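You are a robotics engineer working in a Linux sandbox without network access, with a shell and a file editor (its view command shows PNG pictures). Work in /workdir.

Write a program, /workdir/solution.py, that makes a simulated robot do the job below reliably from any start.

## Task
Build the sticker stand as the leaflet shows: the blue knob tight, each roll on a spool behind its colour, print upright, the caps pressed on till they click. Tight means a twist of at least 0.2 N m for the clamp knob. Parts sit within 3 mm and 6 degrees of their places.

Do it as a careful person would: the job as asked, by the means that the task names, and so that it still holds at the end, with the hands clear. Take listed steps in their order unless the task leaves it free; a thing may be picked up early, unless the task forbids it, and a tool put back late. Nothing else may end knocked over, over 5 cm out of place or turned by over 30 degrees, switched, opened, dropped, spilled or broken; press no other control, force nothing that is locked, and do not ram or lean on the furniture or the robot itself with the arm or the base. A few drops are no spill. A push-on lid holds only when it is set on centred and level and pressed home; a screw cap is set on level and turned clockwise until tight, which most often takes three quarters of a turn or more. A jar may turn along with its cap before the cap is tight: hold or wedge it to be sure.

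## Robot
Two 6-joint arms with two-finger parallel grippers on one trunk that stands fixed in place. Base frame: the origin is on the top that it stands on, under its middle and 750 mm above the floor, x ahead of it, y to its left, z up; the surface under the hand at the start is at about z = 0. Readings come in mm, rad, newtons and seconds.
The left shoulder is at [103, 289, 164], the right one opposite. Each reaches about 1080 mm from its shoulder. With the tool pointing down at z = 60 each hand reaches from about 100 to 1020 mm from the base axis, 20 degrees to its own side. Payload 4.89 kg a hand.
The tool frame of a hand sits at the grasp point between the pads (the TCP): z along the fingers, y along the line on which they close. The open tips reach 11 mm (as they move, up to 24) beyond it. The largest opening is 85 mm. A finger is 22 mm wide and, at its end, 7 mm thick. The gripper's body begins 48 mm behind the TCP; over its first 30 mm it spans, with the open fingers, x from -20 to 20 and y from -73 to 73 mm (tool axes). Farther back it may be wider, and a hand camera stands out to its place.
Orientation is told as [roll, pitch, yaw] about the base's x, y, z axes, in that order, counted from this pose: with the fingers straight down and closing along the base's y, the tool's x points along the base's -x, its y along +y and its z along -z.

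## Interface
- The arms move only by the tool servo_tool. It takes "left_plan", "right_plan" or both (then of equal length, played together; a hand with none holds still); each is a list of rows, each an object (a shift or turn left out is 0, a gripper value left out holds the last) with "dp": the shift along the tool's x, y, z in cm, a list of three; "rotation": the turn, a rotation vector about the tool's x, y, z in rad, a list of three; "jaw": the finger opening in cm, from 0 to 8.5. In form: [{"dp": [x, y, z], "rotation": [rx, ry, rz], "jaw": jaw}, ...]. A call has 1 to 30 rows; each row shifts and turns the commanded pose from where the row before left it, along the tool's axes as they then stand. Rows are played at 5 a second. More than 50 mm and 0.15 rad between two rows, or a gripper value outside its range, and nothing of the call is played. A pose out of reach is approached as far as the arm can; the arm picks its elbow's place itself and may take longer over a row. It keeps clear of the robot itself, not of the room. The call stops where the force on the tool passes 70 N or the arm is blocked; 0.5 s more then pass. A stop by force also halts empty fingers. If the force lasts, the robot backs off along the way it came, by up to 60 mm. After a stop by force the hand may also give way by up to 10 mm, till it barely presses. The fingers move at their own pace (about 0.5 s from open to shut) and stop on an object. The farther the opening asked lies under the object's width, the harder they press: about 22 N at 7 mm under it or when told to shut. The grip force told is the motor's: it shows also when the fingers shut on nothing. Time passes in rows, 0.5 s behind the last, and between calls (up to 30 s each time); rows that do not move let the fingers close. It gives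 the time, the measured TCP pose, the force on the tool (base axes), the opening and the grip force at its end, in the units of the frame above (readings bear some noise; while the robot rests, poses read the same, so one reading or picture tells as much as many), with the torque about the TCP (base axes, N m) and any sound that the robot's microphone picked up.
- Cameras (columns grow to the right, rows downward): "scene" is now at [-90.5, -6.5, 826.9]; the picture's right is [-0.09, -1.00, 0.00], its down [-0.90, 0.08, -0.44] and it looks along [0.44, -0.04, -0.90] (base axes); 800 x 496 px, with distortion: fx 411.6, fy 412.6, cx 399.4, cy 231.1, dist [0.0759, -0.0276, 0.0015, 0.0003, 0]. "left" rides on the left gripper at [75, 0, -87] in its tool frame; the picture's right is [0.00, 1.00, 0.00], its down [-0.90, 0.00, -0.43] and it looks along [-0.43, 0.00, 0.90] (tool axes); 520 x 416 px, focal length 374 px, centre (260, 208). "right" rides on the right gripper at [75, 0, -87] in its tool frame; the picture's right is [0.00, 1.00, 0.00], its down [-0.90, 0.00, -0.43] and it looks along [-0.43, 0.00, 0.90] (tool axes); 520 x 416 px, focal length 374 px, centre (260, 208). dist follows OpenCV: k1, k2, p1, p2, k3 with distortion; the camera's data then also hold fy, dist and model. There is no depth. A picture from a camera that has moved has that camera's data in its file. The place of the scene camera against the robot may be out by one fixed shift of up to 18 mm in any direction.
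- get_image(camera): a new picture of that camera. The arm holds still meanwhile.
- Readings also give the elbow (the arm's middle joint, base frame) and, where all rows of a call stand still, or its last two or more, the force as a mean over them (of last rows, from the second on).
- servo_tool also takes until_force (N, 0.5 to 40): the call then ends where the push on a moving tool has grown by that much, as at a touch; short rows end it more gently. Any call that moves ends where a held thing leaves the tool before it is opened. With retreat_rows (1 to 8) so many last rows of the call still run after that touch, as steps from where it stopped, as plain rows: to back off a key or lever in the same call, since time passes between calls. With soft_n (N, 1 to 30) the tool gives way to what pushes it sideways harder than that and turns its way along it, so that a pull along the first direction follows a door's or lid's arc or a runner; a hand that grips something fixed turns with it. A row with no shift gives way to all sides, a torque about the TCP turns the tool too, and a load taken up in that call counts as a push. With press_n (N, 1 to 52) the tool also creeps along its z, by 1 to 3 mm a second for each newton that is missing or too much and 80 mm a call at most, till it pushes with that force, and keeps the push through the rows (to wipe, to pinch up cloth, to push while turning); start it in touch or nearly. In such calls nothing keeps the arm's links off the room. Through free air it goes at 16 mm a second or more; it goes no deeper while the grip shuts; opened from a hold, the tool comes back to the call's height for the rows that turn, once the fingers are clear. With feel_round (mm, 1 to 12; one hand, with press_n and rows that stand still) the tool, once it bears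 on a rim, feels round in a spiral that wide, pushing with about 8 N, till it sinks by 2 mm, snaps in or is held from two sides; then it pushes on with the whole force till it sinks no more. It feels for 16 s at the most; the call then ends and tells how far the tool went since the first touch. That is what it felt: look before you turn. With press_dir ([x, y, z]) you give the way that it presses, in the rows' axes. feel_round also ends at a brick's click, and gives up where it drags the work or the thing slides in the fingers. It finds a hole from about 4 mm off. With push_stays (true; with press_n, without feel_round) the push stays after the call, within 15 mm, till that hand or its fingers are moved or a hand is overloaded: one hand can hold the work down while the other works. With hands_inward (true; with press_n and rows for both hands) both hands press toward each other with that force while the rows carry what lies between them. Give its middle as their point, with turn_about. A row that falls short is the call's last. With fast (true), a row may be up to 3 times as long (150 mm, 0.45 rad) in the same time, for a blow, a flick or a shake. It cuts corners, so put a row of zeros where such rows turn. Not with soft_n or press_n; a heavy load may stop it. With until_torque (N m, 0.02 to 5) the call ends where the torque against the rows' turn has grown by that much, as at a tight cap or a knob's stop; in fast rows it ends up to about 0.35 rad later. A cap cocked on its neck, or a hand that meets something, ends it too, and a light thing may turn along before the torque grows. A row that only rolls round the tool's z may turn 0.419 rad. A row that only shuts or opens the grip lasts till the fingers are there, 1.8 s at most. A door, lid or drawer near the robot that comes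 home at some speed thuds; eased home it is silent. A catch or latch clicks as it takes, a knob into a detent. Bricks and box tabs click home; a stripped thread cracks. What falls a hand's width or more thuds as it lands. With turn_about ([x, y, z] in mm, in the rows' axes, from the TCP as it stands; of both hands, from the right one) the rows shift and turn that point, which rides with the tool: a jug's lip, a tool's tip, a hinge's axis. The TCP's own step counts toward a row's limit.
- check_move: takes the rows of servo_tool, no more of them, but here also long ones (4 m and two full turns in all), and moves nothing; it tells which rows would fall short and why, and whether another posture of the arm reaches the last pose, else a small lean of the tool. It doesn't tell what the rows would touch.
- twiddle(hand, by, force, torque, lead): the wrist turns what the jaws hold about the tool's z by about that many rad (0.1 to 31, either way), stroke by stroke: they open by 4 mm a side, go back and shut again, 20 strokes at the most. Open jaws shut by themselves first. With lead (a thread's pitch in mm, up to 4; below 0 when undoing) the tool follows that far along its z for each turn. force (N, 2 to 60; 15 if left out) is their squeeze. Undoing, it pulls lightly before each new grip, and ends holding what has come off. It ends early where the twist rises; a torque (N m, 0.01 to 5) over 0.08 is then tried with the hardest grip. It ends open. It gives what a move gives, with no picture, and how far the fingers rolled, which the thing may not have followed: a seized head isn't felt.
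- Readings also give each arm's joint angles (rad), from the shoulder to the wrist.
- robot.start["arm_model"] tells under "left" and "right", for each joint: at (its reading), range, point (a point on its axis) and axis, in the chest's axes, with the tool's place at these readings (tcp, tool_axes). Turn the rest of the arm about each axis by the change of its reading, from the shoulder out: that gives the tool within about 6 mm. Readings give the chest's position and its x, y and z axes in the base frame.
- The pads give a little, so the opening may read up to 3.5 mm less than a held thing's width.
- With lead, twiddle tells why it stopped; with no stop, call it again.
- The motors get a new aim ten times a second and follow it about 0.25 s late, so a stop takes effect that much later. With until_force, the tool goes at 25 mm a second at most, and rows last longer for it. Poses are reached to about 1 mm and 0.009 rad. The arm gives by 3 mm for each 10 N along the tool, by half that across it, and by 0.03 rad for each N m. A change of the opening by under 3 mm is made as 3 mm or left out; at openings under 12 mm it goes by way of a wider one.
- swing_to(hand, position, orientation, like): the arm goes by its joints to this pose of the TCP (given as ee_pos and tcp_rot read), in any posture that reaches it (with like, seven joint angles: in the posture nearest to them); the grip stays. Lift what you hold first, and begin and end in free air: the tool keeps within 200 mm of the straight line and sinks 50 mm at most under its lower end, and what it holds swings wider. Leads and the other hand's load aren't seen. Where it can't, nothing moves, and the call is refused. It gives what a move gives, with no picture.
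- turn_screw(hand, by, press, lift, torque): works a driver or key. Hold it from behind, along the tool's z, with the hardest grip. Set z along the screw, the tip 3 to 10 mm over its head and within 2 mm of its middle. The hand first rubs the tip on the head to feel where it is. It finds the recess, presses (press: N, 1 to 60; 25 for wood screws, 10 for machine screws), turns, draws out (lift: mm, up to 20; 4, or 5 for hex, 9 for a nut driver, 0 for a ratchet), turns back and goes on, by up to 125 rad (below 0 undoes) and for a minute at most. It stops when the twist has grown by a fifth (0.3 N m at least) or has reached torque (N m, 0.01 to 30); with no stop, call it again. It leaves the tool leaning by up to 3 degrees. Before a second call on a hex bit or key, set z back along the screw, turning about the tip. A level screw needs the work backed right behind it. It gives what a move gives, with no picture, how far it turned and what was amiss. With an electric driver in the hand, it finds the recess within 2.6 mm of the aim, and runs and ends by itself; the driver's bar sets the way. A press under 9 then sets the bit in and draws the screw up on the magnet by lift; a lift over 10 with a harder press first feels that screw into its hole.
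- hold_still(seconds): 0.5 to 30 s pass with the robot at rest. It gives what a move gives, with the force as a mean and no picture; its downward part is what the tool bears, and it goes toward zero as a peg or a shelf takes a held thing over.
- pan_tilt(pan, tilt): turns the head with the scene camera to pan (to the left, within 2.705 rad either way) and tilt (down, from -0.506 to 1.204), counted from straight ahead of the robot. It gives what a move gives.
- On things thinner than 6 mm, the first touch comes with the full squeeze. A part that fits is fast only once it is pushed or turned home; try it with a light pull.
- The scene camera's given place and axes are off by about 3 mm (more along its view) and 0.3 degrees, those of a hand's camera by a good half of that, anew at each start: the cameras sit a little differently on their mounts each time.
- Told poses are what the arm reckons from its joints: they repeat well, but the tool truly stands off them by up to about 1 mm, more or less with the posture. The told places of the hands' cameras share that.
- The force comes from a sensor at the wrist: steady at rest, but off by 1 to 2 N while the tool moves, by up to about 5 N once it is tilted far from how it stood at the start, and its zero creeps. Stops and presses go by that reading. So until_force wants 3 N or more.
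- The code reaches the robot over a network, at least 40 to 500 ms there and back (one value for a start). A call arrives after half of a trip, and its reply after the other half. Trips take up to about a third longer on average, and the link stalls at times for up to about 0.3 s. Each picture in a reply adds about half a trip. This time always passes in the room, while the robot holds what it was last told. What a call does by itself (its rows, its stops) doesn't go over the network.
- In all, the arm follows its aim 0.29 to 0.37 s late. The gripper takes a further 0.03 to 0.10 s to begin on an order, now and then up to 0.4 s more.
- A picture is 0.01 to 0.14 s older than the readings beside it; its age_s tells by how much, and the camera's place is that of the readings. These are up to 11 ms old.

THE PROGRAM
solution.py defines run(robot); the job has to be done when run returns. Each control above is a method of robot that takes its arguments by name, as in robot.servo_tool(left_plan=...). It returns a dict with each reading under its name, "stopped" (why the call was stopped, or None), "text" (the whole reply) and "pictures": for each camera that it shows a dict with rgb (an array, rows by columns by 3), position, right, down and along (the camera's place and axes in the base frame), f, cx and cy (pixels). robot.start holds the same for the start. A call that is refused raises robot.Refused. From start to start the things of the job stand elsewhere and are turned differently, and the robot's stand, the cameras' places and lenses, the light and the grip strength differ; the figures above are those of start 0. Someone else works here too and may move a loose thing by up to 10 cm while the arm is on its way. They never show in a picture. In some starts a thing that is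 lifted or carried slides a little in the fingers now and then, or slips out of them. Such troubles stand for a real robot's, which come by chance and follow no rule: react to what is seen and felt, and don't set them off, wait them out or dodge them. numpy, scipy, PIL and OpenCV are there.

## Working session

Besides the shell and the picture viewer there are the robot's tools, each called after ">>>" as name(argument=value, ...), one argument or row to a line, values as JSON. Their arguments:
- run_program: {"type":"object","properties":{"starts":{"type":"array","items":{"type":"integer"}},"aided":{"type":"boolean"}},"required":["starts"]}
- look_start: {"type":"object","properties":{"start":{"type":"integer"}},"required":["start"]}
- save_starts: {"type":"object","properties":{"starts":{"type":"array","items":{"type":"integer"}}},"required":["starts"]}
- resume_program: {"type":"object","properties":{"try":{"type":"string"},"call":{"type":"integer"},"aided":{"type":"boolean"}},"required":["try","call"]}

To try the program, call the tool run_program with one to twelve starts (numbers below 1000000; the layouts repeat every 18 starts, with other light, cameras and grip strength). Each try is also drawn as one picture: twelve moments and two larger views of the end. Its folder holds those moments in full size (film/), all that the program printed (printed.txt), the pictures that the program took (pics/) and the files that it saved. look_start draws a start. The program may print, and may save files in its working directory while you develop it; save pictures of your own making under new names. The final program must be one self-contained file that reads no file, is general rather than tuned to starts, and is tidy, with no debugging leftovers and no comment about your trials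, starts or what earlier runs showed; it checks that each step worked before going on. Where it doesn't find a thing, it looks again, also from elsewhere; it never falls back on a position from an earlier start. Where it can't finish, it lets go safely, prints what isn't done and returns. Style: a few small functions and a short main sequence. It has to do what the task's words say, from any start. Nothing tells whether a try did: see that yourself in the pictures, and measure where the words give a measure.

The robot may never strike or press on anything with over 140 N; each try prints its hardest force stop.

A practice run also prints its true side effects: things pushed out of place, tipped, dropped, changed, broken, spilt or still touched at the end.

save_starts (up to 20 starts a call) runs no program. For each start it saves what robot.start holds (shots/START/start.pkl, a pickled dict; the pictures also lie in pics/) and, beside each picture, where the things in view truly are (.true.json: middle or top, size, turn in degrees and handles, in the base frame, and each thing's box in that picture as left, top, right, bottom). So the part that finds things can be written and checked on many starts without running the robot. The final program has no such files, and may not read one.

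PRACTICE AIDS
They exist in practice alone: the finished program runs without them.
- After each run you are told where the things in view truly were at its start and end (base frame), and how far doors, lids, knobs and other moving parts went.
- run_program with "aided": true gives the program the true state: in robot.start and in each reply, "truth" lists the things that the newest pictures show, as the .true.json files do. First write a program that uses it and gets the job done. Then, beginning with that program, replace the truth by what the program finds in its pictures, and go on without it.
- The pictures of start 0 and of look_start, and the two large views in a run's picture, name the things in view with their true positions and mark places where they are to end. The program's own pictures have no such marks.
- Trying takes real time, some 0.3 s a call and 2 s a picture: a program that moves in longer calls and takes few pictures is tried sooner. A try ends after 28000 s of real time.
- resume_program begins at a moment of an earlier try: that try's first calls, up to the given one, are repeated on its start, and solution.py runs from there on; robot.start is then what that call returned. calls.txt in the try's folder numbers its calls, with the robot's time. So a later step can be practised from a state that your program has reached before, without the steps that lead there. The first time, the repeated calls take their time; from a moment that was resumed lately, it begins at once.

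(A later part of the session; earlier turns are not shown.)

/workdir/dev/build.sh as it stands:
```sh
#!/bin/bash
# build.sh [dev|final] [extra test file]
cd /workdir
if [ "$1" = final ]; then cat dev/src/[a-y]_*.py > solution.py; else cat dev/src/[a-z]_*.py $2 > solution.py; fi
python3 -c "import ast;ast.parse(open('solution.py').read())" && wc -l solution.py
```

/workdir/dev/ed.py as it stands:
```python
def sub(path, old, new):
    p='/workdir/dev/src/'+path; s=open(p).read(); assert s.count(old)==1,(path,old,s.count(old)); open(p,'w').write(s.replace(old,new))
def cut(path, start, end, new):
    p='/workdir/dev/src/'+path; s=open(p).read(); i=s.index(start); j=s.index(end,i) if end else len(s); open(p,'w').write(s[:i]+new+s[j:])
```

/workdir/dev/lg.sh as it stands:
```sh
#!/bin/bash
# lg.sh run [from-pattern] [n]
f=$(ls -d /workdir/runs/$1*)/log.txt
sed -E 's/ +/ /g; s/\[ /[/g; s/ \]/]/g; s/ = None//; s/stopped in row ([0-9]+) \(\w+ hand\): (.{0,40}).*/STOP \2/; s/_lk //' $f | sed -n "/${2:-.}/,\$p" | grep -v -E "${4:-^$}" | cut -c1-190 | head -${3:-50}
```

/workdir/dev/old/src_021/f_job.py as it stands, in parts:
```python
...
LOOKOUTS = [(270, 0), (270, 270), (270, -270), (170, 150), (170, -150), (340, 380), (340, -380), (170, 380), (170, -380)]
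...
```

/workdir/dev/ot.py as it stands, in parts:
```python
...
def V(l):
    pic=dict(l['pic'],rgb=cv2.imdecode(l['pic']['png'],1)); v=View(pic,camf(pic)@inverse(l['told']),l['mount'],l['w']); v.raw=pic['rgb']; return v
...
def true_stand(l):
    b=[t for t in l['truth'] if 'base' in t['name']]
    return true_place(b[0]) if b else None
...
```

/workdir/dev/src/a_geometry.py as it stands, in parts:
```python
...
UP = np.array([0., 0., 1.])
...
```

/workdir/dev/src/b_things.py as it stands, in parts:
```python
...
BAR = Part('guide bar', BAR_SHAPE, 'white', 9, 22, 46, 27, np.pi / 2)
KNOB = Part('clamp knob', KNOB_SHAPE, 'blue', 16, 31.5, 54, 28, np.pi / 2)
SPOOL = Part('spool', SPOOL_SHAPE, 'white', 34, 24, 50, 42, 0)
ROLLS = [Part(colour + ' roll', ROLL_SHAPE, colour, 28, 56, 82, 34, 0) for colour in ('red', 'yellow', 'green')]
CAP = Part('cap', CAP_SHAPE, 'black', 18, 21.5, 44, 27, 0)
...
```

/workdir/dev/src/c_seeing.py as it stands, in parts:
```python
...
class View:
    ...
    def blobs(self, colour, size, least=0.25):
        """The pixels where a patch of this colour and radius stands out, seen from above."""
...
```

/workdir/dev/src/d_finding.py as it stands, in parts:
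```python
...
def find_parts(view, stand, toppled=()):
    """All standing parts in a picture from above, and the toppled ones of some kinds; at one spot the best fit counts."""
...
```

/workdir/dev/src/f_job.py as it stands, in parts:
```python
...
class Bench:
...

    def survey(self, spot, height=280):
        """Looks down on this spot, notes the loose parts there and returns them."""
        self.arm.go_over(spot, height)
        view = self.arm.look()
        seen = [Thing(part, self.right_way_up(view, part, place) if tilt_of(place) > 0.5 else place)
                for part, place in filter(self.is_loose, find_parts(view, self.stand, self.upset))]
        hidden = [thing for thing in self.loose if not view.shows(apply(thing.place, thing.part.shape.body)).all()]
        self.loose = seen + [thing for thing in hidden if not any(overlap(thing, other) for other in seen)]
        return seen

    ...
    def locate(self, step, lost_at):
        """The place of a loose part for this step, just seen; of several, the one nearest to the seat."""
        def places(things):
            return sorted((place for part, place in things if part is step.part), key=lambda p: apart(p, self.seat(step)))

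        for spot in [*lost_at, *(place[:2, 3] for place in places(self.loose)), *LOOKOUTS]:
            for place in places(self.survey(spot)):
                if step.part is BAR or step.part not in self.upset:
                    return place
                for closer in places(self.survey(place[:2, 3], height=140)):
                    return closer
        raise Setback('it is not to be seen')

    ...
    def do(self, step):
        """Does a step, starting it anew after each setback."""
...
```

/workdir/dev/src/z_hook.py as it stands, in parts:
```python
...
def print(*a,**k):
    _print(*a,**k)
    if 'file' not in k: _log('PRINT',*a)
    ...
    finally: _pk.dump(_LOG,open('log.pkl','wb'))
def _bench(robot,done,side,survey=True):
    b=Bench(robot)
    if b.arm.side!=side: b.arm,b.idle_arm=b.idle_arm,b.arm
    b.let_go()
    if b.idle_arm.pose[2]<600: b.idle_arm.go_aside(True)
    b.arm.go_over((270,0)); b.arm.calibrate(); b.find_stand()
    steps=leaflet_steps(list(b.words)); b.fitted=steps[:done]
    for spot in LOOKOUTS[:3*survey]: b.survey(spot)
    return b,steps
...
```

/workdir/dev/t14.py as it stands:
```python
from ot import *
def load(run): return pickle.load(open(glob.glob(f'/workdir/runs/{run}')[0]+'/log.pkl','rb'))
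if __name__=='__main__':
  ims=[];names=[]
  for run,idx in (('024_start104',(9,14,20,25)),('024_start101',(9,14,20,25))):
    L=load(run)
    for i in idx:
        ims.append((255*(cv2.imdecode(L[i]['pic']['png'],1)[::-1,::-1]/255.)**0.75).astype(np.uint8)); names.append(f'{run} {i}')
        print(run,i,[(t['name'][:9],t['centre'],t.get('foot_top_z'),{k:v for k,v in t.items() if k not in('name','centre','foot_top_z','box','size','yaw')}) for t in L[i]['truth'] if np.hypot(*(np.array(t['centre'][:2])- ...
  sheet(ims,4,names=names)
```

```bash
ps aux --sort=-%cpu | head -5 | cut -c1-150; cd /workdir/dev; export OMP_NUM_THREADS=1 OPENBLAS_NUM_THREADS=1; python3 - <<'EOF' 2>&1 | head -40
from t14 import *
import cProfile,pstats
L=load('023_start104'); S=[true_stand(l) for l in L if l['truth'] and true_stand(l) is not None][0]
v=V(L[13])
for k in ((),(KNOB,),(SPOOL,),(ROLLS[1],),(CAP,)):
    t0=time.time(); find_parts(v,S,k); print([p.name for p in k],round(time.time()-t0,1),[len(v.blobs(p.colour,0.6*p.size,0.1)) for p in k])
p=cProfile.Profile(); p.enable(); find_parts(v,S,(CAP,)); p.disable(); pstats.Stats(p).sort_stats('cumtime').print_stats(14)
EOF
```

```text
USER       PID %CPU %MEM    VSZ   RSS TTY      STAT START   TIME COMMAND
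root         1  0.2  0.3  65540 13240 ?        S<Ll 15:18   1:07 /process_api --firecracker-init --addr 0.0.0.0:2024 --max-ws-buffer-size 32768 --bloc
root      2665  0.2  0.0      0     0 ?        I    18:43   0:30 [kdamond.0]
root      4252  0.0  0.0      0     0 ?        I    20:26   0:00 [kworker/0:0-events]
[] 1.6 []
['clamp knob'] 2.3 [1]
['spool'] 4.5 [20]
['yellow roll'] 3.8 [18]
['cap'] 10.6 [72]
         4186897 function calls (4179339 primitive calls) in 12.339 seconds

   Ordered by: cumulative time
   List reduced from 311 to 14 due to restriction <14>

   ncalls  tottime  percall  cumtime  percall filename:lineno(function)
        1    0.001    0.001   12.339   12.339 solution:417(find_parts)
       17    0.015    0.001    9.222    0.542 solution:407(toppled_guesses)
     4462    0.231    0.000    8.899    0.002 solution:392(likeness)
     4462    7.036    0.002    7.036    0.002 {matchTemplate}
       53    0.001    0.000    2.983    0.056 solution:376(follow)
      106    0.004    0.000    2.893    0.027 solution:275(refine)
7570/3474    0.002    0.000    1.626    0.000 {built-in method builtins.max}
      106    0.000    0.000    1.625    0.015 solution:380(<genexpr>)
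       53    0.000    0.000    1.624    0.031 solution:289(fit)
```

```bash
cd /workdir/dev; python3 - <<'EOF'
from ed import *
sub('f_job.py','def survey(self, spot, height=280):','def survey(self, spot, toppled=(), height=280):')
sub('f_job.py','find_parts(view, self.stand, self.upset))]','find_parts(view, self.stand, toppled))]')
sub('f_job.py','''        for spot in [*lost_at, *(place[:2, 3] for place in places(self.loose)), *LOOKOUTS]:
            for place in places(self.survey(spot)):
                if step.part is BAR or step.part not in self.upset:
                    return place
                for closer in places(self.survey(place[:2, 3], height=140)):
''','''        toppled = self.upset & {step.part} - {BAR}
        for spot in [*lost_at, *(place[:2, 3] for place in places(self.loose)), *LOOKOUTS]:
            for place in places(self.survey(spot, toppled)):
                if not toppled:
                    return place
                for closer in places(self.survey(place[:2, 3], toppled, height=140)):
''')
sub('z_hook.py',"for spot in LOOKOUTS[:3*survey]: b.survey(spot)","for spot in LOOKOUTS[:3]: b.survey(spot,survey)")
sub('z_hook.py',"def _bench(robot,done,side,survey=True):","def _bench(robot,done,side,survey=()):")
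EOF
cd ..; cat > /tmp/t.py <<'EOF'
def _test(robot):
    kinds={KNOB,SPOOL,ROLLS[0],CAP}
    b,steps=_bench(robot,0,'left',kinds); b.upset=set(kinds)
    for step in steps:
        try: b.do(step)
        except Setback as e: print('GAVE UP',e)
EOF
dev/build.sh dev /tmp/t.py; tail -2 runs/024_start101/calls.txt | cut -c1-150;  tail -2 runs/024_start104/calls.txt | cut -c1-150
```

```text
1029 solution.py
187 222.3 s servo_tool
188 222.3 s get_image
221 242.4 s servo_tool
222 242.5 s get_image
```

>>> resume_program(
  try="024_start101",
  call=188,
  aided=true,
)

```text
start 101: the program ran to its end; ended at 1599 s after 826 calls; force stops 0; side effects: none; picture: runs/025_start101/film.png
truly, at the start (base frame, mm): roll spool middle [360.0, 200.0, 32.0], turned -90.0 degrees; red sticker roll middle [365.0, -370.0, 28.0], turned -90.0 degrees; roll spool middle [235.0, 205.0, 32.0], turned -90.0 degrees; yellow sticker roll middle [302.0, -267.0, 28.0], turned -64.0 degrees; roll spool middle [300.0, 310.0, 32.0], turned -90.0 degrees; green sticker roll middle [380.0, -275.0, 28.0], turned -90.0 degrees; guide bar middle [188.0, -40.0, 34.0], turned -90.0 degrees; spindle cap middle [200.0, -275.0, 19.0], turned -90.0 degrees; spindle cap middle [205.0, -350.0, 19.0], turned -90.0 degrees; spindle cap middle [280.0, -365.0, 19.0], turned -90.0 degrees; clamp knob middle [200.0, 295.0, 17.0], turned -90.0 degrees; leaflet middle [549.0, -53.0, 133.0], turned -89.0 degrees; sticker stand base middle [320.0, -40.0, 45.0], turned -90.0 degrees; sticker kit board middle [295.0, -40.0, 19.0], turned -90.0 degrees
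truly, at the end (base frame, mm): roll spool middle [354.0, -40.0, 47.0], turned -137.0 degrees; red sticker roll middle [355.0, 61.0, 47.0], turned 148.0 degrees; roll spool middle [355.0, -140.0, 47.0], turned -90.0 degrees; yellow sticker roll middle [353.0, -40.0, 47.0], turned -63.0 degrees; roll spool middle [354.0, 60.0, 47.0], turned -90.0 degrees; green sticker roll middle [354.0, -141.0, 47.0], turned -90.0 degrees; guide bar middle [265.0, -40.0, 46.0], turned -90.0 degrees; spindle cap middle [222.0, -280.0, 19.0], turned 19.0 degrees; spindle cap middle [205.0, -350.0, 19.0], turned -90.0 degrees; spindle cap middle [354.0, 60.0, 81.0], turned -90.0 degrees; clamp knob middle [264.0, -40.0, 41.0], turned -170.0 degrees; sticker stand base middle [319.0, -40.0, 45.0], turned -90.0 degrees; sticker kit board middle [295.0, -40.0, 19.0], turned -90.0 degrees; leaflet middle [549.0, -53.0, 133.0], turned -89.0 degrees
clamp knob: it is not where it was
clamp knob: it has to be stood up and gripped anew
red roll: it has to be stood up and gripped anew
red roll: it has to be stood up and gripped anew
red roll: it has to be stood up and gripped anew
cap: there is no way to grip it
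cap: there is no way to grip it
cap: there is no way to grip it
cap: there is no way to grip it
cap: there is no way to grip it
cap: there is no way to grip it
cap: there is no way to grip it
cap: there is no way to grip it
cap: there is no way to grip it
cap: there is no way to grip it
GAVE UP the cap could not be fitted
cap: there is no way to grip it
cap: there is no way to grip it
cap: there is no way to grip it
cap: there is no way to grip it
cap: there is no way to grip it
cap: there is no way to grip it
cap: there is no way to grip it
cap: there is no way to grip it
cap: there is no way to grip it
cap: there is no way to grip it
GAVE UP the cap could not be fitted
```

```bash
cd /workdir; dev/lg.sh 025_start101 "FIT guide" 75 "unreach|jaw 85|jaw [0-9][0-9]|stand \[|^look|mount" | sed -E 's/ -> .*\] f / f /' | cut -c1-150 | grep -v " go " | head -24; echo ....; dev/lg.sh 025_start101 "FIT spool (35, 100" 200 "unreach|jaw 85|jaw [0-9][0-9]|stand \[|mount" | sed -E 's/ -> .*\] f / f /' | cut -c1-170 | grep -E "survey|follow|PRINT|probe.* 10\. " | head -44
```

```text
== FIT guide bar (-55, 0, 20) None
 survey [270 0] {} spool[234 208 5] spool[326 242 5]
 survey [270 300] {} spool[299 311 5] spool[325 240 4]
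 survey [270 -300] {} yello[301 -267 9] green[380 -275 6] cap[204 -350 8] cap[279 -365 6]
 survey [170 150] {} spool[235 206 6] spool[326 241 6]
 survey [170 -150] {} yello[300 -266 10] cap[204 -350 8]
 survey [340 420] {} clamp[187 321 22]t89h1
 survey [187. 321.] {'height': 140} spool[234 205 8] clamp[211 321 25]t93h179
 follow clamp knob OK [211.84 321.16 19.83] tilt 85.2 yaw 177.8 d [1.01 0.39 -4.79] score 0.53
[401.5] r probe [200.73 320.95 79.22 0. 0. 0.02] ('step', 10) = False f [0.4, 0.3, 0.7] w 53.0 
[404.0] r probe [200.73 320.95 34.22 0. 0. 0.02] ('step', 10) = False f [-0.1, 0.2, 0.5] w 53.0 
 follow clamp knob LOST [210.46 320.98 25.33] tilt 87.6 yaw -140.6 d [-1.39 -0.18 5.49] score 0.31
== FIT clamp knob (-55, 0, 32) RAISED
PRINT clamp knob: it is not where it was
 follow clamp knob LOST [263.36 -41.37 32.2] tilt 8.5 yaw 0.1 d [-1.11 -1.41 -3.69] score 0.20
 survey [200. 321.] {} spool[300 311 4] spool[234 205 4] spool[326 240 4] clamp[188 322 26]t91h-1
 survey [188. 322.] {'height': 140} spool[301 310 6] spool[235 204 7] clamp[188 321 24]t89h0
 follow clamp knob OK [187.66 319.62 23.92] tilt 89.6 yaw 63.5 d [-0.58 -1.21 0.08] score 0.76
[435.4] r probe [213.27 319.74 80.63 0. -0.25 3.15] ('step', 10) = False f [-0.3, 0.5, 0.7] w 53.0 
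[437.9] r probe [202.14 319.69 37.03 0. -0.25 3.15] ('step', 10) = False f [-0.2, 0.3, 0.9] w 53.0 
 follow clamp knob OK [187.29 320.13 23.86] tilt 89.8 yaw 77.5 d [-0.37 0.51 -0.05] score 0.77
[439.8] r jaw 0 f [-0.6, 0.6, 0.9] w 30.8 
== FIT clamp knob (-55, 0, 32) RAISED
PRINT clamp knob: it has to be stood up and gripped anew
....
look 57 survey
 survey [380. -408.] {} yello[302 -268 8] cap[281 -366 12] green[380 -275 7] red r[382 -411 40]t91h150 cap[205 -351 10]
look 58 survey
 survey [382. -411.] {'height': 140} green[380 -276 10] yello[303 -268 9] red r[382 -410 38]t90h150 cap[280 -365 8]
 follow red roll OK [379.63 -408.36 36.35] tilt 89.8 yaw 58.9 d [-2.67 1.84 -1.22] score 0.82
 follow red roll OK [381.17 -408.86 34.74] tilt 90.1 yaw 60.7 d [1.55 -0.5 -1.61] score 0.79
PRINT red roll: it has to be stood up and gripped anew
 follow red roll LOST [353.31 66.55 27.46] tilt 5.4 yaw 0.1 d [0.06 5.96 -3.03] score 0.20
look 64 survey
 survey [350. -391.] {} green[381 -276 6] yello[303 -268 9] cap[207 -351 12] cap[281 -366 11] red r[390 -397 41]t90h152
look 65 survey
 survey [390. -397.] {'height': 140} cap[282 -365 9] red r[391 -396 38]t91h152
 follow red roll OK [387.83 -394.21 35.92] tilt 89.5 yaw 56.1 d [-3.12 1.91 -1.91] score 0.79
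 follow red roll OK [388.72 -394.86 34.23] tilt 90.0 yaw 62.0 d [0.89 -0.65 -1.69] score 0.78
PRINT red roll: it has to be stood up and gripped anew
 follow red roll LOST [356.87 58.28 24.85] tilt 2.2 yaw -0.1 d [3.65 -2.26 -6.08] score 0.20
look 70 survey
 survey [356. -378.] {} yello[302 -269 7] green[380 -277 6] cap[281 -367 10] cap[207 -352 11] red r[388 -389 41]t89h152
look 71 survey
 survey [388. -389.] {'height': 140} cap[281 -365 9] yello[304 -268 9] red r[390 -388 38]t91h151 cap[207 -349 9] green[381 -274 6]
 follow red roll OK [386.52 -386.28 36.38] tilt 89.6 yaw 55.8 d [-2.98 1.8 -1.77] score 0.82
 follow red roll OK [387.25 -386.68 34.93] tilt 89.9 yaw 59.9 d [0.72 -0.4 -1.45] score 0.77
PRINT red roll: it has to be stood up and gripped anew
[924.3] l probe [336.6 205.39 10. 0. 1.05 0.52] ('step', 4) = True f [0.2, 0.4, 2.8] w 56.2 STOP the force on the tool changed by as much
 follow red roll LOST [354.22 65.59 27.3] tilt 3.6 yaw 0.0 d [0.72 4.99 -3.9] score 0.18
look 76 survey
 survey [336. 205.] {} red r[327 201 10]
look 77 survey
 survey [327. 201.] {'height': 140} red r[328 201 8]
 follow red roll OK [328.75 201.05 8.51] tilt 0.0 yaw 0.0 d [1.15 0.34 0.15] score 0.92
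 follow red roll OK [328.35 200.61 8.53] tilt 0.0 yaw -0.0 d [-0.4 -0.43 0.03] score 0.91
 follow red roll OK [352.28 61.49 89.41] tilt 0.0 yaw -0.0 d [-0.54 -0.09 -0.02] score 0.83
 follow red roll OK [354.65 61.01 27.21] tilt 0.0 yaw -0.0 d [0.03 0.03 0.03] score 0.72
 follow red roll OK [354.49 61.06 27.91] tilt 0.0 yaw 0.1 d [0.12 0.83 -3.15] score 0.84
look 84 survey
 survey [304. -268.] {} yello[301 -267 9] green[379 -275 8] cap[205 -350 10] cap[279 -365 9]
 follow yellow roll OK [300.56 -267.05 8.68] tilt 0.0 yaw 0.0 d [-0.86 0.27 -0.6] score 0.92
 follow yellow roll OK [300.85 -266.42 8.28] tilt 0.0 yaw -0.0 d [0.29 0.63 -0.4] score 0.91
 follow yellow roll OK [354.83 -39.39 88.35] tilt 0.0 yaw -0.0 d [0.91 -0.03 -0.09] score 0.83
 follow yellow roll OK [351.72 -39.26 26.97] tilt 0.0 yaw -0.0 d [-0.38 0.01 0.38] score 0.75
 follow yellow roll OK [351.51 -39.18 27.78] tilt 0.0 yaw -0.0 d [-1.69 0.43 -3.54] score 0.80
look 91 survey
 survey [379. -275.] {} green[378 -274 9] cap[203 -348 10] cap[278 -364 9]t4h167
 follow green roll OK [378.54 -274.44 8.09] tilt 0.0 yaw 0.0 d [0.31 -0.29 -0.98] score 0.79
```

```bash
cd /workdir; dev/lg.sh 025_start101 "look 58 " 400 | sed -E 's/ -> .*\] f / f /' | cut -c1-150 | awk '/unreach/{n++; if(n<4)print; next} {if(n>3)print "  ...",n,"unreachable"; n=0; print}' | head -36; echo ....; dev/lg.sh 025_start101 "FIT cap (35, 100" 60 | sed -E 's/ -> .*\] f / f /' | cut -c1-170 | head -12
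```

```text
look 58 survey
 survey [382. -411.] {'height': 140} green[380 -276 10] yello[303 -268 9] red r[382 -410 38]t90h150 cap[280 -365 8]
[806.5] r go [370 -170 350 0 0 0] f [0.6, -0.7, -0.3] w 85.0 
[809.0] r go [270 -115 670 0 0 0] f [0.4, -0.3, 0.5] w 85.0 
[811.5] l go [370 170 350 0 0 0] f [-0.2, 0.4, 2.1] w 85.0 
[812.4] l jaw 85 f [-0.5, 0.4, 2.6] w 85.0 
[814.2] l go [300. 0. 280. 0. 0.45 0.] f [0.4, 0.2, 2.3] w 85.0 
look 59 calibrate
 mount [0.56 -1.62 3.54]
[817.8] l go [342.14 -387.31 135. -0. -0.5 -0.52] f [-0.3, 1.5, 0.1] w 85.0 
look 60 pick
 follow red roll OK [379.63 -408.36 36.35] tilt 89.8 yaw 58.9 d [-2.67 1.84 -1.22] score 0.82
[819.7] l go [331.01 -380.57 135. 0. -0.5 -0.52] f [0.2, 0.7, -0.1] w 85.0 
[820.8] l jaw 78 f [0.2, 0.7, -0.3] w 78.4 
[823.5] l probe [331.01 -380.57 84.56 0. -0.5 -0.52] ('step', 10) = False f [-0.5, 1.3, 1.0] w 78.4 
[826.0] l probe [349.74 -391.28 45.07 0. -0.5 -0.52] ('step', 10) = False f [0.3, 1.2, 0.3] w 78.4 
look 61 pick
 follow red roll OK [381.17 -408.86 34.74] tilt 90.1 yaw 60.7 d [1.55 -0.5 -1.61] score 0.79
[828.0] l jaw 0 f [-0.3, 0.5, 3.2] w 55.8 
== FIT red roll (35, 100, 27) RAISED
PRINT red roll: it has to be stood up and gripped anew
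 unreachable [300. 0. 280. 0. 0.45 0.]
 unreachable [300. 0. 280. 0. 0.45 0.]
 unreachable [300. 0. 280. 0. 0.45 0.]
  ... 10 unreachable
[831.3] l go [349.74 -391.28 160. 0. -0.5 -0.52] 25 = RAISED f [0.0, -0.2, -0.5] w 0.0 STOP the held thing left the tool; the comman
[832.8] l jaw 78 f [0.7, 1.1, -0.7] w 78.0 
[833.9] l go [330.97 -380.78 198.81 0. -0.5 -0.52] f [-0.2, 0.7, -0.2] w 78.0 
[835.0] l go [330.97 -380.78 198.81 0. -0.5 -0.52] f [-0.5, 0.1, 0.2] w 78.0 
[836.1] l jaw 85 f [-0.5, 0.1, 0.1] w 85.0 
[838.8] l go [300. 0. 280. 0. 0.45 0.] f [-0.4, -0.6, 2.1] w 85.0 
look 62 find_stand
[840.5] l go [354.11 60.13 150. 0. 0. 0.] f [-0.5, -0.3, 1.4] w 85.0 
look 63 look_at_stand
 stand [318.18 -39.38 -0.51] tilt 0.0 yaw -0.0 score 0.96
 follow red roll LOST [353.31 66.55 27.46] tilt 5.4 yaw 0.1 d [0.06 5.96 -3.03] score 0.20
....
== FIT cap (35, 100, 71) None
[1111.2] l go [235.15 -349.37 280. 0. 0.45 0.] f [-0.2, 0.4, 2.6] w 85.0 
look 104 survey
 survey [205. -349.] {} cap[203 -349 8] cap[220 -279 29]t178h8
[1119.1] l go [250.37 -279.25 140. 0. 0.45 0.] f [0.5, 0.7, 2.4] w 85.0 
look 105 survey
 survey [220. -279.] {'height': 140} cap[221 -279 32]t175h37 cap[204 -349 8]
== FIT cap (35, 0, 71) RAISED
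PRINT cap: there is no way to grip it
[1123.8] l jaw 85 f [0.3, 0.7, 2.2] w 85.0 
[1124.9] l go [269.32 -278.97 180.28 -0. 0.45 -0.] f [0.0, 0.9, 2.3] w 85.0 
[1125.8] l go [269.32 -278.97 180.28 -0. 0.45 -0.] f [0.1, 0.6, 2.0] w 85.0 
```

```bash
cd /workdir; ls; ls dev dev/src; wc -l dev/src/*; cat dev/build.sh
```

```text
dev
pics
runs
shots
show_truth.py
solution.py
start0
dev:
aided2.py
arm2.py
baseline1.py
build.sh
cache.pkl
cache.py
cal0.py
ed.py
fix0.npy
geo.py
lg.py
lg.sh
mont.py
old
ot.py
see.py
show.py
src
t10.py
t11.py
t12.py
t13.py
t14.py
t15.py
t16.py
t17.py
t2.py
t3.py
t4.py
t5.py
t6.py
t7.py
t8.py
t9.py
tst.py

dev/src:
a_geometry.py
b_things.py
c_seeing.py
d_finding.py
e_arm.py
f_job.py
z_hook.py
   84 dev/src/a_geometry.py
  103 dev/src/b_things.py
  113 dev/src/c_seeing.py
  134 dev/src/d_finding.py
  182 dev/src/e_arm.py
  326 dev/src/f_job.py
   81 dev/src/z_hook.py
 1023 total
#!/bin/bash
# build.sh [dev|final] [extra test file]
cd /workdir
if [ "$1" = final ]; then cat dev/src/[a-y]_*.py > solution.py; else cat dev/src/[a-z]_*.py $2 > solution.py; fi
python3 -c "import ast;ast.parse(open('solution.py').read())" && wc -l solution.py
```

```bash
cd /workdir/dev/src; cat a_geometry* b_things* c_seeing*
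```

```text
"""Builds the sticker stand: guide bar, clamp knob, three spools, three rolls, three caps.

Lengths are in mm and angles in rad. A place is a 4x4 frame in the base frame; that of a part has its origin in the
middle of its foot and z along its bore. A pose of a hand is (x, y, z, roll, lean, yaw), all angles zero with the
fingers straight down. Things are found by fitting their edges to the pictures of the hand's camera.
"""
from collections import namedtuple
from contextlib import suppress
from itertools import combinations, product

import cv2
import numpy as np
from scipy.ndimage import map_coordinates
from scipy.optimize import least_squares
from scipy.spatial import cKDTree
from scipy.spatial.distance import cdist
from scipy.spatial.transform import Rotation

DOWN = np.diag([-1., 1., -1.])
UP = np.array([0., 0., 1.])


class Setback(Exception):
    """A step went wrong and may be tried again."""


# ---------------------------------------------------------------- geometry

def turn(vector):
    return Rotation.from_rotvec(vector).as_matrix()


def turn_of(matrix):
    return Rotation.from_matrix(matrix).as_rotvec()


def frame(position=(0, 0, 0), axes=np.eye(3)):
    matrix = np.eye(4)
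    matrix[:3, :3], matrix[:3, 3] = axes, position
    return matrix


def inverse(place):
    return frame(-place[:3, 3] @ place[:3, :3], place[:3, :3].T)


def apply(place, points):
    return np.asarray(points, float) @ place[:3, :3].T + place[:3, 3]


def nudged(place, change):
    return frame(place[:3, 3] + change[:3], turn(change[3:]) @ place[:3, :3])


def apart(place, other):
    """The level distance between two places."""
    return np.linalg.norm(place[:2, 3] - other[:2, 3])


def tilt_of(place):
    return np.arccos(np.clip(place[2, 2], -1, 1))


def upright(place):
    """The place with its tilt taken out."""
    return frame(place[:3, 3], turn(np.arctan2(place[1, 0] - place[0, 1], place[0, 0] + place[1, 1]) * UP))


def raised(place, height):
    return frame(height * UP) @ place


def tool_frame(pose):
    return frame(pose[:3], turn(pose[5] * UP) @ turn([pose[3], pose[4], 0]) @ DOWN)


def at_height(pose, z):
    return np.r_[pose[:2], z, pose[3:]]


def grid(*spans):
    return np.stack(np.meshgrid(*spans), -1).reshape(-1, len(spans))


# ---------------------------------------------------------------- what the things look like

def segment(start, end, spacing=4):
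    """Points along an edge, each followed by the edge's direction there."""
    start, way = np.array(start, float), np.subtract(end, start)
    length = np.linalg.norm(way)
    count = max(2, int(length / spacing))
    points = start + np.outer((np.arange(count) + 0.5) / count, way)
    return np.hstack([points, np.tile(way / length, (count, 1))])


def ring(radius, z, y=0):
    angle = np.linspace(0, 2 * np.pi, int(12 + 1.2 * radius), endpoint=False)
    cos, sin = np.cos(angle), np.sin(angle)
    return np.column_stack([radius * cos, y + radius * sin, z + 0 * cos, -sin, cos, 0 * cos])


def rectangle(x, y, z, half_x, half_y):
    corners = [(x + i * half_x, y + j * half_y, z) for i, j in ((1, 1), (-1, 1), (-1, -1), (1, -1), (1, 1))]
    return np.vstack([segment(a, b) for a, b in zip(corners, corners[1:])])


class Shape:
    """Sharp edges on a body of upright drums (y, radius, low, high) and a block (half x, half y, height)."""

    def __init__(self, edges, drums=(), block=(0, 0, 0)):
        self.edges, self.drums, self.block = np.vstack(edges), drums, block
        points = grid(np.r_[-40:41:4], np.r_[-144:145:4], np.r_[2:53:4])
        self.body = points[self.contains(points, 1.5)]
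        self.middle = UP * self.body[:, 2].mean() if len(self.body) else None

    def contains(self, points, margin=-0.4):
        x, y, z = np.moveaxis(points, -1, 0)
        half_x, half_y, height = self.block
        inside = (abs(x) < half_x + margin) & (abs(y) < half_y + margin) & (z > -margin) & (z < height + margin)
        for middle, radius, low, high in self.drums:
            inside |= (np.hypot(x, y - middle) < radius + margin) & (z > low - margin) & (z < high + margin)
        return inside

    def lowest(self, place):
        return apply(place, self.edges[:, :3])[:, 2].min()

    def outline(self, eye):
        """The sharp edges and the drums' sides that can be seen from this point."""
        edges = [self.edges]
        for (middle, radius, low, high), side in product(self.drums, (-1, 1)):
            distance = np.hypot(eye[0], eye[1] - middle)
            if high - low > 4 and distance > 1.5 * radius:
                angle = np.arctan2(eye[1] - middle, eye[0]) + side * np.arccos(radius / distance)
                x, y = radius * np.cos(angle), middle + radius * np.sin(angle)
                edges.append(segment((x, y, low), (x, y, high)))
        edges = np.vstack(edges)
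        rays = eye - edges[:, :3]
        rays /= np.linalg.norm(rays, axis=1, keepdims=True)
        return edges[~self.contains(edges[:, None, :3] + rays[:, None] * np.r_[1:8, 8:70:2][:, None]).any(1)]


def tip_length(opening):
    return np.interp(opening, [22, 32, 56, 85], [24, 23.4, 19.8, 10.9])


PAD_EDGES = [((-11, 42.55, -25), (-11, 42.55, 6)), ((-7, 42.55, 11.26), (8, 42.55, 11.26)),
             ((11, 43.96, -25), (11, 43.96, 9)), ((11, 49.05, -25), (11, 49.05, 9)),
             ((11, 44.5, -26.3), (11, 48.5, -26.3)), ((11, 43, 11.25), (11, 48, 11.25))]
OPEN_FINGERS = Shape([segment(*np.multiply(edge, (1, side, 1)), 1.5) for edge in PAD_EDGES for side in (-1, 1)])

# The stand's frame lies on the table under its middle, with x from the labels toward the spindles.
LANES, HOLES, POSTS = (-100, 0, 100), (-95, 0, 95), (-135, -53, 53, 135)
LABEL_X, SPINDLE_X, STUD_X = -22, 35, -55
BOARD_TOP, STAND_TOP, STUD_TIP, SPINDLE_TIP = 8, 20, 42, 83
PRINT_PITCH = 2 * np.pi * 28 / 3
LABELS = Shape([rectangle(LABEL_X, y, STAND_TOP + 0.3, 10, 35) for y in LANES])
PLATE = grid(np.r_[-80:81:8], np.r_[-160:161:8], [STAND_TOP])
PINS = np.vstack([grid([SPINDLE_X], LANES, np.r_[SPINDLE_TIP:20:-6]), grid([STUD_X], HOLES, np.r_[STUD_TIP:20:-6])])
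RAIL = grid([105, 115], np.r_[-440:441:8], np.r_[14:39:8])
BOARD_EDGE = rectangle(-25, 0, BOARD_TOP, 140, 440)[:, :3]
LEAFLET = grid([128], np.r_[-210:211:10], np.r_[0:266:10]) @ [[1, 0, 0], [0, 1, 0], [0.73, 0, 1]]

# size: the radius of its coloured patch; width: between the jaws; opening: of the jaws as they come;
# grip: the height of the TCP over its foot; yaw: of the hand as it sets the part on.
Part = namedtuple('Part', 'name shape colour size width opening grip yaw')
BAR_SHAPE = Shape([rectangle(0, 0, 12, 11, 145), *(ring(3.4, 12, y) for y in HOLES), *(ring(3.5, 52, y) for y in POSTS)],
                  [(y, 4, 12, 52) for y in POSTS], (11, 145, 12))
KNOB_SHAPE = Shape([ring(14.7, 18), ring(15.65, 16.85), ring(15.65, 5.2), ring(3.3, 17.5), ring(6.8, 0), ring(3, 0)],
                   [(0, 6.8, 0, 5), (0, 15.6, 5, 17.3)])
SPOOL_SHAPE = Shape([ring(38.05, 2.3), ring(10, 47), ring(12, 45), ring(4.4, 46), ring(4.4, 0.3)],
                    [(0, 37.5, 0.5, 2.8), (0, 12, 2, 45.5)])
ROLL_SHAPE = Shape([ring(27.8, 0.6), ring(27.8, 39.45), *(ring(r, z) for r in (12.5, 14.5) for z in (0, 40))],
                   [(0, 28, 0.4, 39.5)])
CAP_SHAPE = Shape([ring(20, 0.9), ring(8.95, 21), ring(10.75, 18.8), ring(4.7, 0)],
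                  [(0, 19.5, 0, 1.5), (0, 10.9, 1, 19.3)])
BAR = Part('guide bar', BAR_SHAPE, 'white', 9, 22, 46, 27, np.pi / 2)
KNOB = Part('clamp knob', KNOB_SHAPE, 'blue', 16, 31.5, 54, 28, np.pi / 2)
SPOOL = Part('spool', SPOOL_SHAPE, 'white', 34, 24, 50, 42, 0)
ROLLS = [Part(colour + ' roll', ROLL_SHAPE, colour, 28, 56, 82, 34, 0) for colour in ('red', 'yellow', 'green')]
CAP = Part('cap', CAP_SHAPE, 'black', 18, 21.5, 44, 27, 0)

# seat: where the part's foot ends, in the stand's frame; tip: the top of the pin that it goes on;
# lowered: the height down to which its foot goes without a twist or a push.
Step = namedtuple('Step', 'part seat tip lowered')
Thing = namedtuple('Thing', 'part place')


# ---------------------------------------------------------------- seeing

class View:
    """One picture of a hand's camera, with the places of that camera and of the tool."""

    def __init__(self, picture, tool, mount, opening):
        self.tool, self.camera, self.opening = tool, tool @ mount, opening
        self.focal, self.centre = picture['f'], np.array([picture['cx'], picture['cy']]) - 0.5
        self.rgb = cv2.GaussianBlur(picture['rgb'].astype(np.float32), (0, 0), 0.8)
        self.last = np.array(self.rgb.shape[1::-1]) - 1
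        slope = cv2.Sobel(self.rgb, -1, 1, 0) + 1j * cv2.Sobel(self.rgb, -1, 0, 1)
        energy = (abs(slope) ** 2).sum(2)
        self.grain = np.sqrt(np.median(energy)) / 8
        self.slopes = (slope ** 2).sum(2) / (energy + 8 * np.median(energy) + 200)
        red, green, blue = logs = np.log(np.moveaxis(self.rgb, -1, 0) + 8)
        tints = {'red': (red - np.maximum(green, blue)) * 1.2, 'yellow': (np.minimum(red, green) - blue) * 0.8,
                 'green': (green - np.maximum(red, blue)) * 2.5, 'blue': (blue - np.maximum(red, green)) * 1.8,
                 'white': logs.min(0) - np.median(logs.min(0)), 'black': np.median(logs.max(0)) + 0.4 - logs.max(0)}
        self.tints = {colour: np.clip(tint, 0, 1) for colour, tint in tints.items()}

    def project(self, points):
        local = apply(inverse(self.camera), points)
        return local[..., :2] / np.maximum(local[..., 2:], 1) * self.focal + self.centre

    def on_plane(self, pixels, z):
        flat = (np.asarray(pixels, float) - self.centre) / self.focal
        rays = np.concatenate([flat, np.ones_like(flat[..., :1])], -1) @ self.camera[:3, :3].T
        return self.camera[:3, 3] + rays * (z - self.camera[2, 3]) / rays[..., 2:]

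    def at(self, image, points):
        pixels = np.clip(np.rint(self.project(points)).astype(int), 0, self.last)
        return image[pixels[..., 1], pixels[..., 0]]

    def ink(self, points):
        """The fine light and dark pattern on a sheet of points."""
        grey = cv2.remap(self.rgb.sum(2), np.float32(self.project(points)), None, cv2.INTER_LINEAR)
        return grey - cv2.GaussianBlur(grey, (0, 0), 5)

    def shows(self, points):
        """Which points are in the picture and not behind a finger."""
        pixels = self.project(points)
        clear = ((pixels > 4) & (pixels < self.last - 4)).all(-1)
        eye, local = apply(inverse(self.tool), self.camera[:3, 3]), apply(inverse(self.tool), points)
        for x in (12, 0, -12):
            share = (eye[0] - x) / np.maximum(eye[0] - local[..., 0], 1e-6)
            crossing = eye + share[..., None] * (local - eye)
            aside, behind = abs(crossing[..., 1]) - self.opening / 2, tip_length(self.opening) + 1.5 - crossing[..., 2]
            clear &= ~((share < 1) & (behind > 0) & (aside > -1) & (aside < 11 + 0.8 * behind))
        return clear

    def outline(self, shape, place):
        """The shape's edge points that are in sight, in its own frame, and their normals in the picture."""
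        edges = shape.outline(apply(inverse(place), self.camera[:3, 3]))
        edges = edges[self.shows(apply(place, edges[:, :3]))]
        points, ahead = edges[:, :3], edges[:, :3] + 0.1 * edges[:, 3:]
        along = (self.project(apply(place, ahead)) - self.project(apply(place, points))) @ [1, 1j]
        return points, 1j * along / (abs(along) + 1e-9)

    def scores(self, shape, place, shifts=np.zeros((1, 3))):
        """For each shift of the place, the share of the outline that lies on edges of the picture."""
        points, normals = self.outline(shape, place)
        slopes = self.at(self.slopes, apply(place, points) + shifts[:, None])
        return (slopes @ normals.conj() ** 2).real / max(len(points), 50)

    def edges(self, shape, place, reach):
        """Outline points, the picture's edge points within so many pixels of them, and the normals."""
        points, normals = self.outline(shape, place)
        normals = np.column_stack([normals.real, normals.imag])
        steps = np.arange(-reach - 2, reach + 2.01, 0.25)
        line = self.project(apply(place, points))[:, None] + normals[:, None] * steps[:, None]
        colours = np.stack([map_coordinates(plane, line.T, order=1, mode='nearest').T for plane in self.rgb.T], -1)
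        contrast, steps, line = np.linalg.norm(colours[:, 4:] - colours[:, :-4], axis=-1), steps[2:-2], line[:, 2:-2]
        peaks = contrast * (contrast >= np.roll(contrast, 1, 1)) * (contrast > np.roll(contrast, -1, 1))
        best = (np.sqrt(peaks) * (abs(steps) <= reach) * np.exp(-0.5 * (steps / reach) ** 2)).argmax(1)
        strength = peaks[np.arange(len(best)), best] * (abs(steps[best]) <= reach)
        weight = np.clip(contrast - 0.7 * strength[:, None], 0, None) * (abs(steps - steps[best, None]) < 1.3) + 1e-9
        found = (line * weight[..., None]).sum(1) / weight.sum(1)[:, None]
        good = strength > 2 + 2 * self.grain
        return points[good], found[good], normals[good]

    def search(self, shape, place, reach):
        """The score and place of the best shift within this reach along x, y and z."""
        step = 1.5 * np.linalg.norm(place[:3, 3] - self.camera[:3, 3]) / self.focal
        shifts = step * grid(*(np.arange(-int(r / step), int(r / step) + 1) for r in reach))
        scores = self.scores(shape, place, shifts)
        return scores.max(), frame(shifts[scores.argmax()]) @ place

    def refine(self, shape, place, tilt, yaw):
        """The score and place of the best fit nearby; tilt and yaw are how unsure its angles are."""
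        spread, guess = np.array([3, 3, 3, tilt, tilt, yaw]), np.zeros(6)
        for reach in (3, 2, 1.5):
            points, found, normals = self.edges(shape, nudged(place, guess * spread), reach)

            def misses(trial):
                errors = ((self.project(apply(nudged(place, trial * spread), points)) - found) * normals).sum(1)
                return np.r_[np.sign(errors) * np.sqrt(np.log1p((3 * errors / reach) ** 2)), trial]

            guess = least_squares(misses, guess, max_nfev=30).x
        place = nudged(place, guess * spread)
        return self.scores(shape, place)[0], place

    def fit(self, shape, place, reach, tilt=0.002, yaw=0.002):
        return self.refine(shape, self.search(shape, place, reach)[1], tilt, yaw)

    def blobs(self, colour, size, least=0.25):
        """The pixels where a patch of this colour and radius stands out, seen from above."""
        sigma, tint = 0.6 * size * self.focal / self.camera[2, 3], self.tints[colour]
        patch = cv2.GaussianBlur(tint, (0, 0), sigma)
        lift = patch - cv2.GaussianBlur(tint, (0, 0), 2.5 * sigma)
        peaks = (lift == cv2.dilate(lift, np.ones((int(2 * sigma) | 1,) * 2))) & (lift > least / 4) & (patch > least)
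        return np.argwhere(peaks)[:, ::-1]
```

```bash
cd /workdir/dev/src; cat d_finding*
```

```text
def level_place(start, end, z):
    """The place midway between two points whose y runs from one to the other."""
    x, y = (end - start)[:2]
    return frame([*(start + end)[:2] / 2, z], turn(np.arctan2(-x, y) * UP))


def find_labels(view):
    """The stand's place and the rolls that its labels ask for, from right to left, or None."""
    patches = []
    for roll in ROLLS:
        mask = cv2.morphologyEx(np.uint8(view.tints[roll.colour] > 0.45), cv2.MORPH_CLOSE, np.ones((5, 5)))
        _, _, boxes, middles = cv2.connectedComponentsWithStats(mask)
        patches.append([(view.on_plane(middle, STAND_TOP), roll)
                        for box, middle in zip(boxes[1:], middles[1:]) if 400 < box[4] < 2500])
    for three in product(*patches):
        (right, middle, left), rolls = zip(*sorted(three, key=lambda patch: patch[0][1]))
        if abs(np.linalg.norm(left - right) - 200) < 25 and np.linalg.norm((left + right) / 2 - middle) < 15:
            score, place = view.fit(LABELS, level_place(right, left, 0) @ frame([-LABEL_X, 0, 0]), (6, 12, 0), yaw=0.03)
            if score > 0.6:
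                return upright(place), rolls


def label_words(view, stand, lane):
    """The word on a label in several sizes, each repeated as it is round a roll."""
    along, up = np.meshgrid(np.arange(0, 2 * PRINT_PITCH, 0.5) % PRINT_PITCH - PRINT_PITCH / 2, np.arange(10, -10, -0.5))
    sheets = [np.dstack([LABEL_X + np.clip(up / size, -8, 8), lane - np.clip(along / size, -32, 32), STAND_TOP + 0 * up])
              for size in np.geomspace(0.7, 1.25, 20)]
    return [view.ink(apply(stand, sheet)) for sheet in sheets]


def by_its_print(view, place, words):
    """A roll's place with z toward the top of its print; where that cannot be read, toward its upper end."""
    def match(trial):
        eye = apply(inverse(trial), view.camera[:3, 3])
        angle, z = np.meshgrid(np.arctan2(eye[1], eye[0]) + np.arange(-24, 24, 0.5) / 28, np.arange(28, 12, -0.5))
        side = view.ink(apply(trial, np.dstack([28 * np.cos(angle), 28 * np.sin(angle), z])))
        return max(cv2.matchTemplate(word, side, cv2.TM_CCOEFF_NORMED).max() for word in words) + 0.06 * trial[2, 2]

    return max(place, place @ frame([0, 0, 40], DOWN), key=match)


def has_colour(view, part, place):
    """Whether the part's own colour, and no other, shows on its body."""
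    radius, z = (8, 12) if part is BAR else max((drum[1] - 4, drum[3]) for drum in part.shape.drums)
    points = apply(place, ring(radius, z)[:, :3] * [1, 16 if part is BAR else 1, 1])
    points = points[view.shows(points)]
    tints = {colour: np.median(view.at(tint, points)) if len(points) else 0 for colour, tint in view.tints.items()}
    least = 0.2 if part.colour == 'white' else 0.42
    return tints[part.colour] >= max(least, tints['red'], tints['yellow'], tints['green'], tints['blue'])


def floor_at(stand, point):
    """The height of the stand, the board or the table under a point."""
    x, y, _ = apply(inverse(stand), point)
    return STAND_TOP if abs(x) < 80 and abs(y) < 160 else BOARD_TOP if abs(x + 25) < 140 and abs(y) < 440 else 0


def resting(view, stand, pixel, part, axes=np.eye(3)):
    """The place of a part with these axes that is seen at this pixel and rests on what is under it."""
    middle = axes @ part.shape.middle
    height = middle[2] - part.shape.lowest(frame(axes=axes))
    floor = floor_at(stand, view.on_plane(pixel, BOARD_TOP + height))
    return frame(view.on_plane(pixel, floor + height) - middle, axes)


def guesses(view, stand, part):
    """Rough places where the part may stand: its coloured patch or, for the bar, its two outer holes."""
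    if part is not BAR:
        return [resting(view, stand, pixel, part) for pixel in view.blobs(part.colour, part.size)]
    bright = cv2.medianBlur(np.uint8(255 * view.tints['white']), 15) > 50
    holes = [view.on_plane(pixel, STAND_TOP) for pixel in view.blobs('black', 3.4) if bright[pixel[1], pixel[0]]]
    return [level_place(a, b, BOARD_TOP) for a, b in combinations(holes, 2) if abs(np.linalg.norm(a - b) - 190) < 12
            and min(np.linalg.norm((a + b) / 2 - hole) for hole in holes) < 6]


def follow(view, part, place, reach, tilts=(), least=0.47):
    """The part's place if it is seen near this one, or None; tilts are turns of it that are worth a try."""
    yaw = 0.05 if part is BAR or tilt_of(place) > 0.3 else 0.002
    trials = [nudged(place, np.r_[0, 0, 0, tilt]) for tilt in (np.zeros(3), *tilts)]
    score, place = max((view.fit(part.shape, trial, reach, 0.08, yaw) for trial in trials), key=lambda fit: fit[0])
    level_score, level = view.refine(part.shape, upright(place), 1e-6, yaw)
    if tilt_of(place) < 0.03 or tilt_of(place) < 0.3 and level_score > score - 0.04:
        score, place = level_score, level
    return place if score > least + (0.08 if part is BAR else 0) else None


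def tilts_about(place):
    """Small turns either way about the x and y axes of a place."""
    return 0.11 * np.vstack([place[:3, :2].T, -place[:3, :2].T])


def likeness(view, part, place):
    """How like the part's silhouette a patch of its colour is near this place, and the place shifted on to that patch."""
    centre = apply(place, part.shape.middle)
    middle, zoom = view.project(centre), 14 / part.size * np.linalg.norm(centre - view.camera[:3, 3]) / view.focal
    patch = cv2.warpAffine(view.tints[part.colour], np.c_[zoom * np.eye(2), 34 - zoom * middle], (69, 69))
    mask = np.zeros((49, 49), np.float32)
    for _, radius, low, high in part.shape.drums:
        rim = view.project(apply(place, np.vstack([ring(radius, low), ring(radius, high)])[:, :3]))
        cv2.fillConvexPoly(mask, cv2.convexHull(np.int32(np.rint((rim - middle) * zoom + 24))), 1)
    matches = cv2.matchTemplate(patch, mask, cv2.TM_CCOEFF_NORMED, mask=cv2.dilate(mask, np.ones((9, 9))))
    _, match, _, best = cv2.minMaxLoc(np.nan_to_num(matches, posinf=0))
    start, end = view.on_plane([middle, middle + np.subtract(best, 10) / zoom], centre[2])
    return match, frame(end - start) @ place


def toppled_guesses(view, stand, part):
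    """Places that suit the silhouettes of parts which are in full view and do not stand on their foot."""
    headings = np.linspace(0, 2 * np.pi, 24, endpoint=False)
    turns = [turn(heading * UP) @ turn([0, tilt, 0]) for tilt in (0.5, 1.05, np.pi / 2, 2.05) for heading in headings]
    for pixel in view.blobs(part.colour, 0.6 * part.size, least=0.1):
        if view.shows(apply(resting(view, stand, pixel, part), part.shape.body)).mean() > 0.9:
            matches = [likeness(view, part, resting(view, stand, pixel, part, axes)) for axes in [*turns, DOWN]]
            yield from (place for match, place in sorted(matches, key=lambda match: -match[0])[:8] if match > 0.66)


def find_parts(view, stand, toppled=()):
    """All standing parts in a picture from above, and the toppled ones of some kinds; at one spot the best fit counts."""
    found = [Thing(BAR, follow(view, BAR, guess, (5, 5, 6), tilts_about(guess))) for guess in guesses(view, stand, BAR)]
    for part in (KNOB, SPOOL, *ROLLS, CAP):
        found += [Thing(part, follow(view, part, guess, (14, 14, 0))) for guess in guesses(view, stand, part)]
        if part in toppled:
            found += [Thing(part, follow(view, part, guess, (3, 3, 0))) for guess in toppled_guesses(view, stand, part)]
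    found = [thing for thing in found if thing.place is not None and has_colour(view, *thing)]
    found.sort(key=lambda thing: 0.08 * (tilt_of(thing.place) > 0.03) - view.scores(thing.part.shape, thing.place)[0])
    return [thing for rank, thing in enumerate(found) if not any(overlap(thing, other) for other in found[:rank])]


def overlap(thing, other):
    """Whether two things lie at one spot."""
    middles = [apply(place, part.shape.middle)[:2] for part, place in (thing, other)]
    return np.linalg.norm(middles[0] - middles[1]) < 22
```

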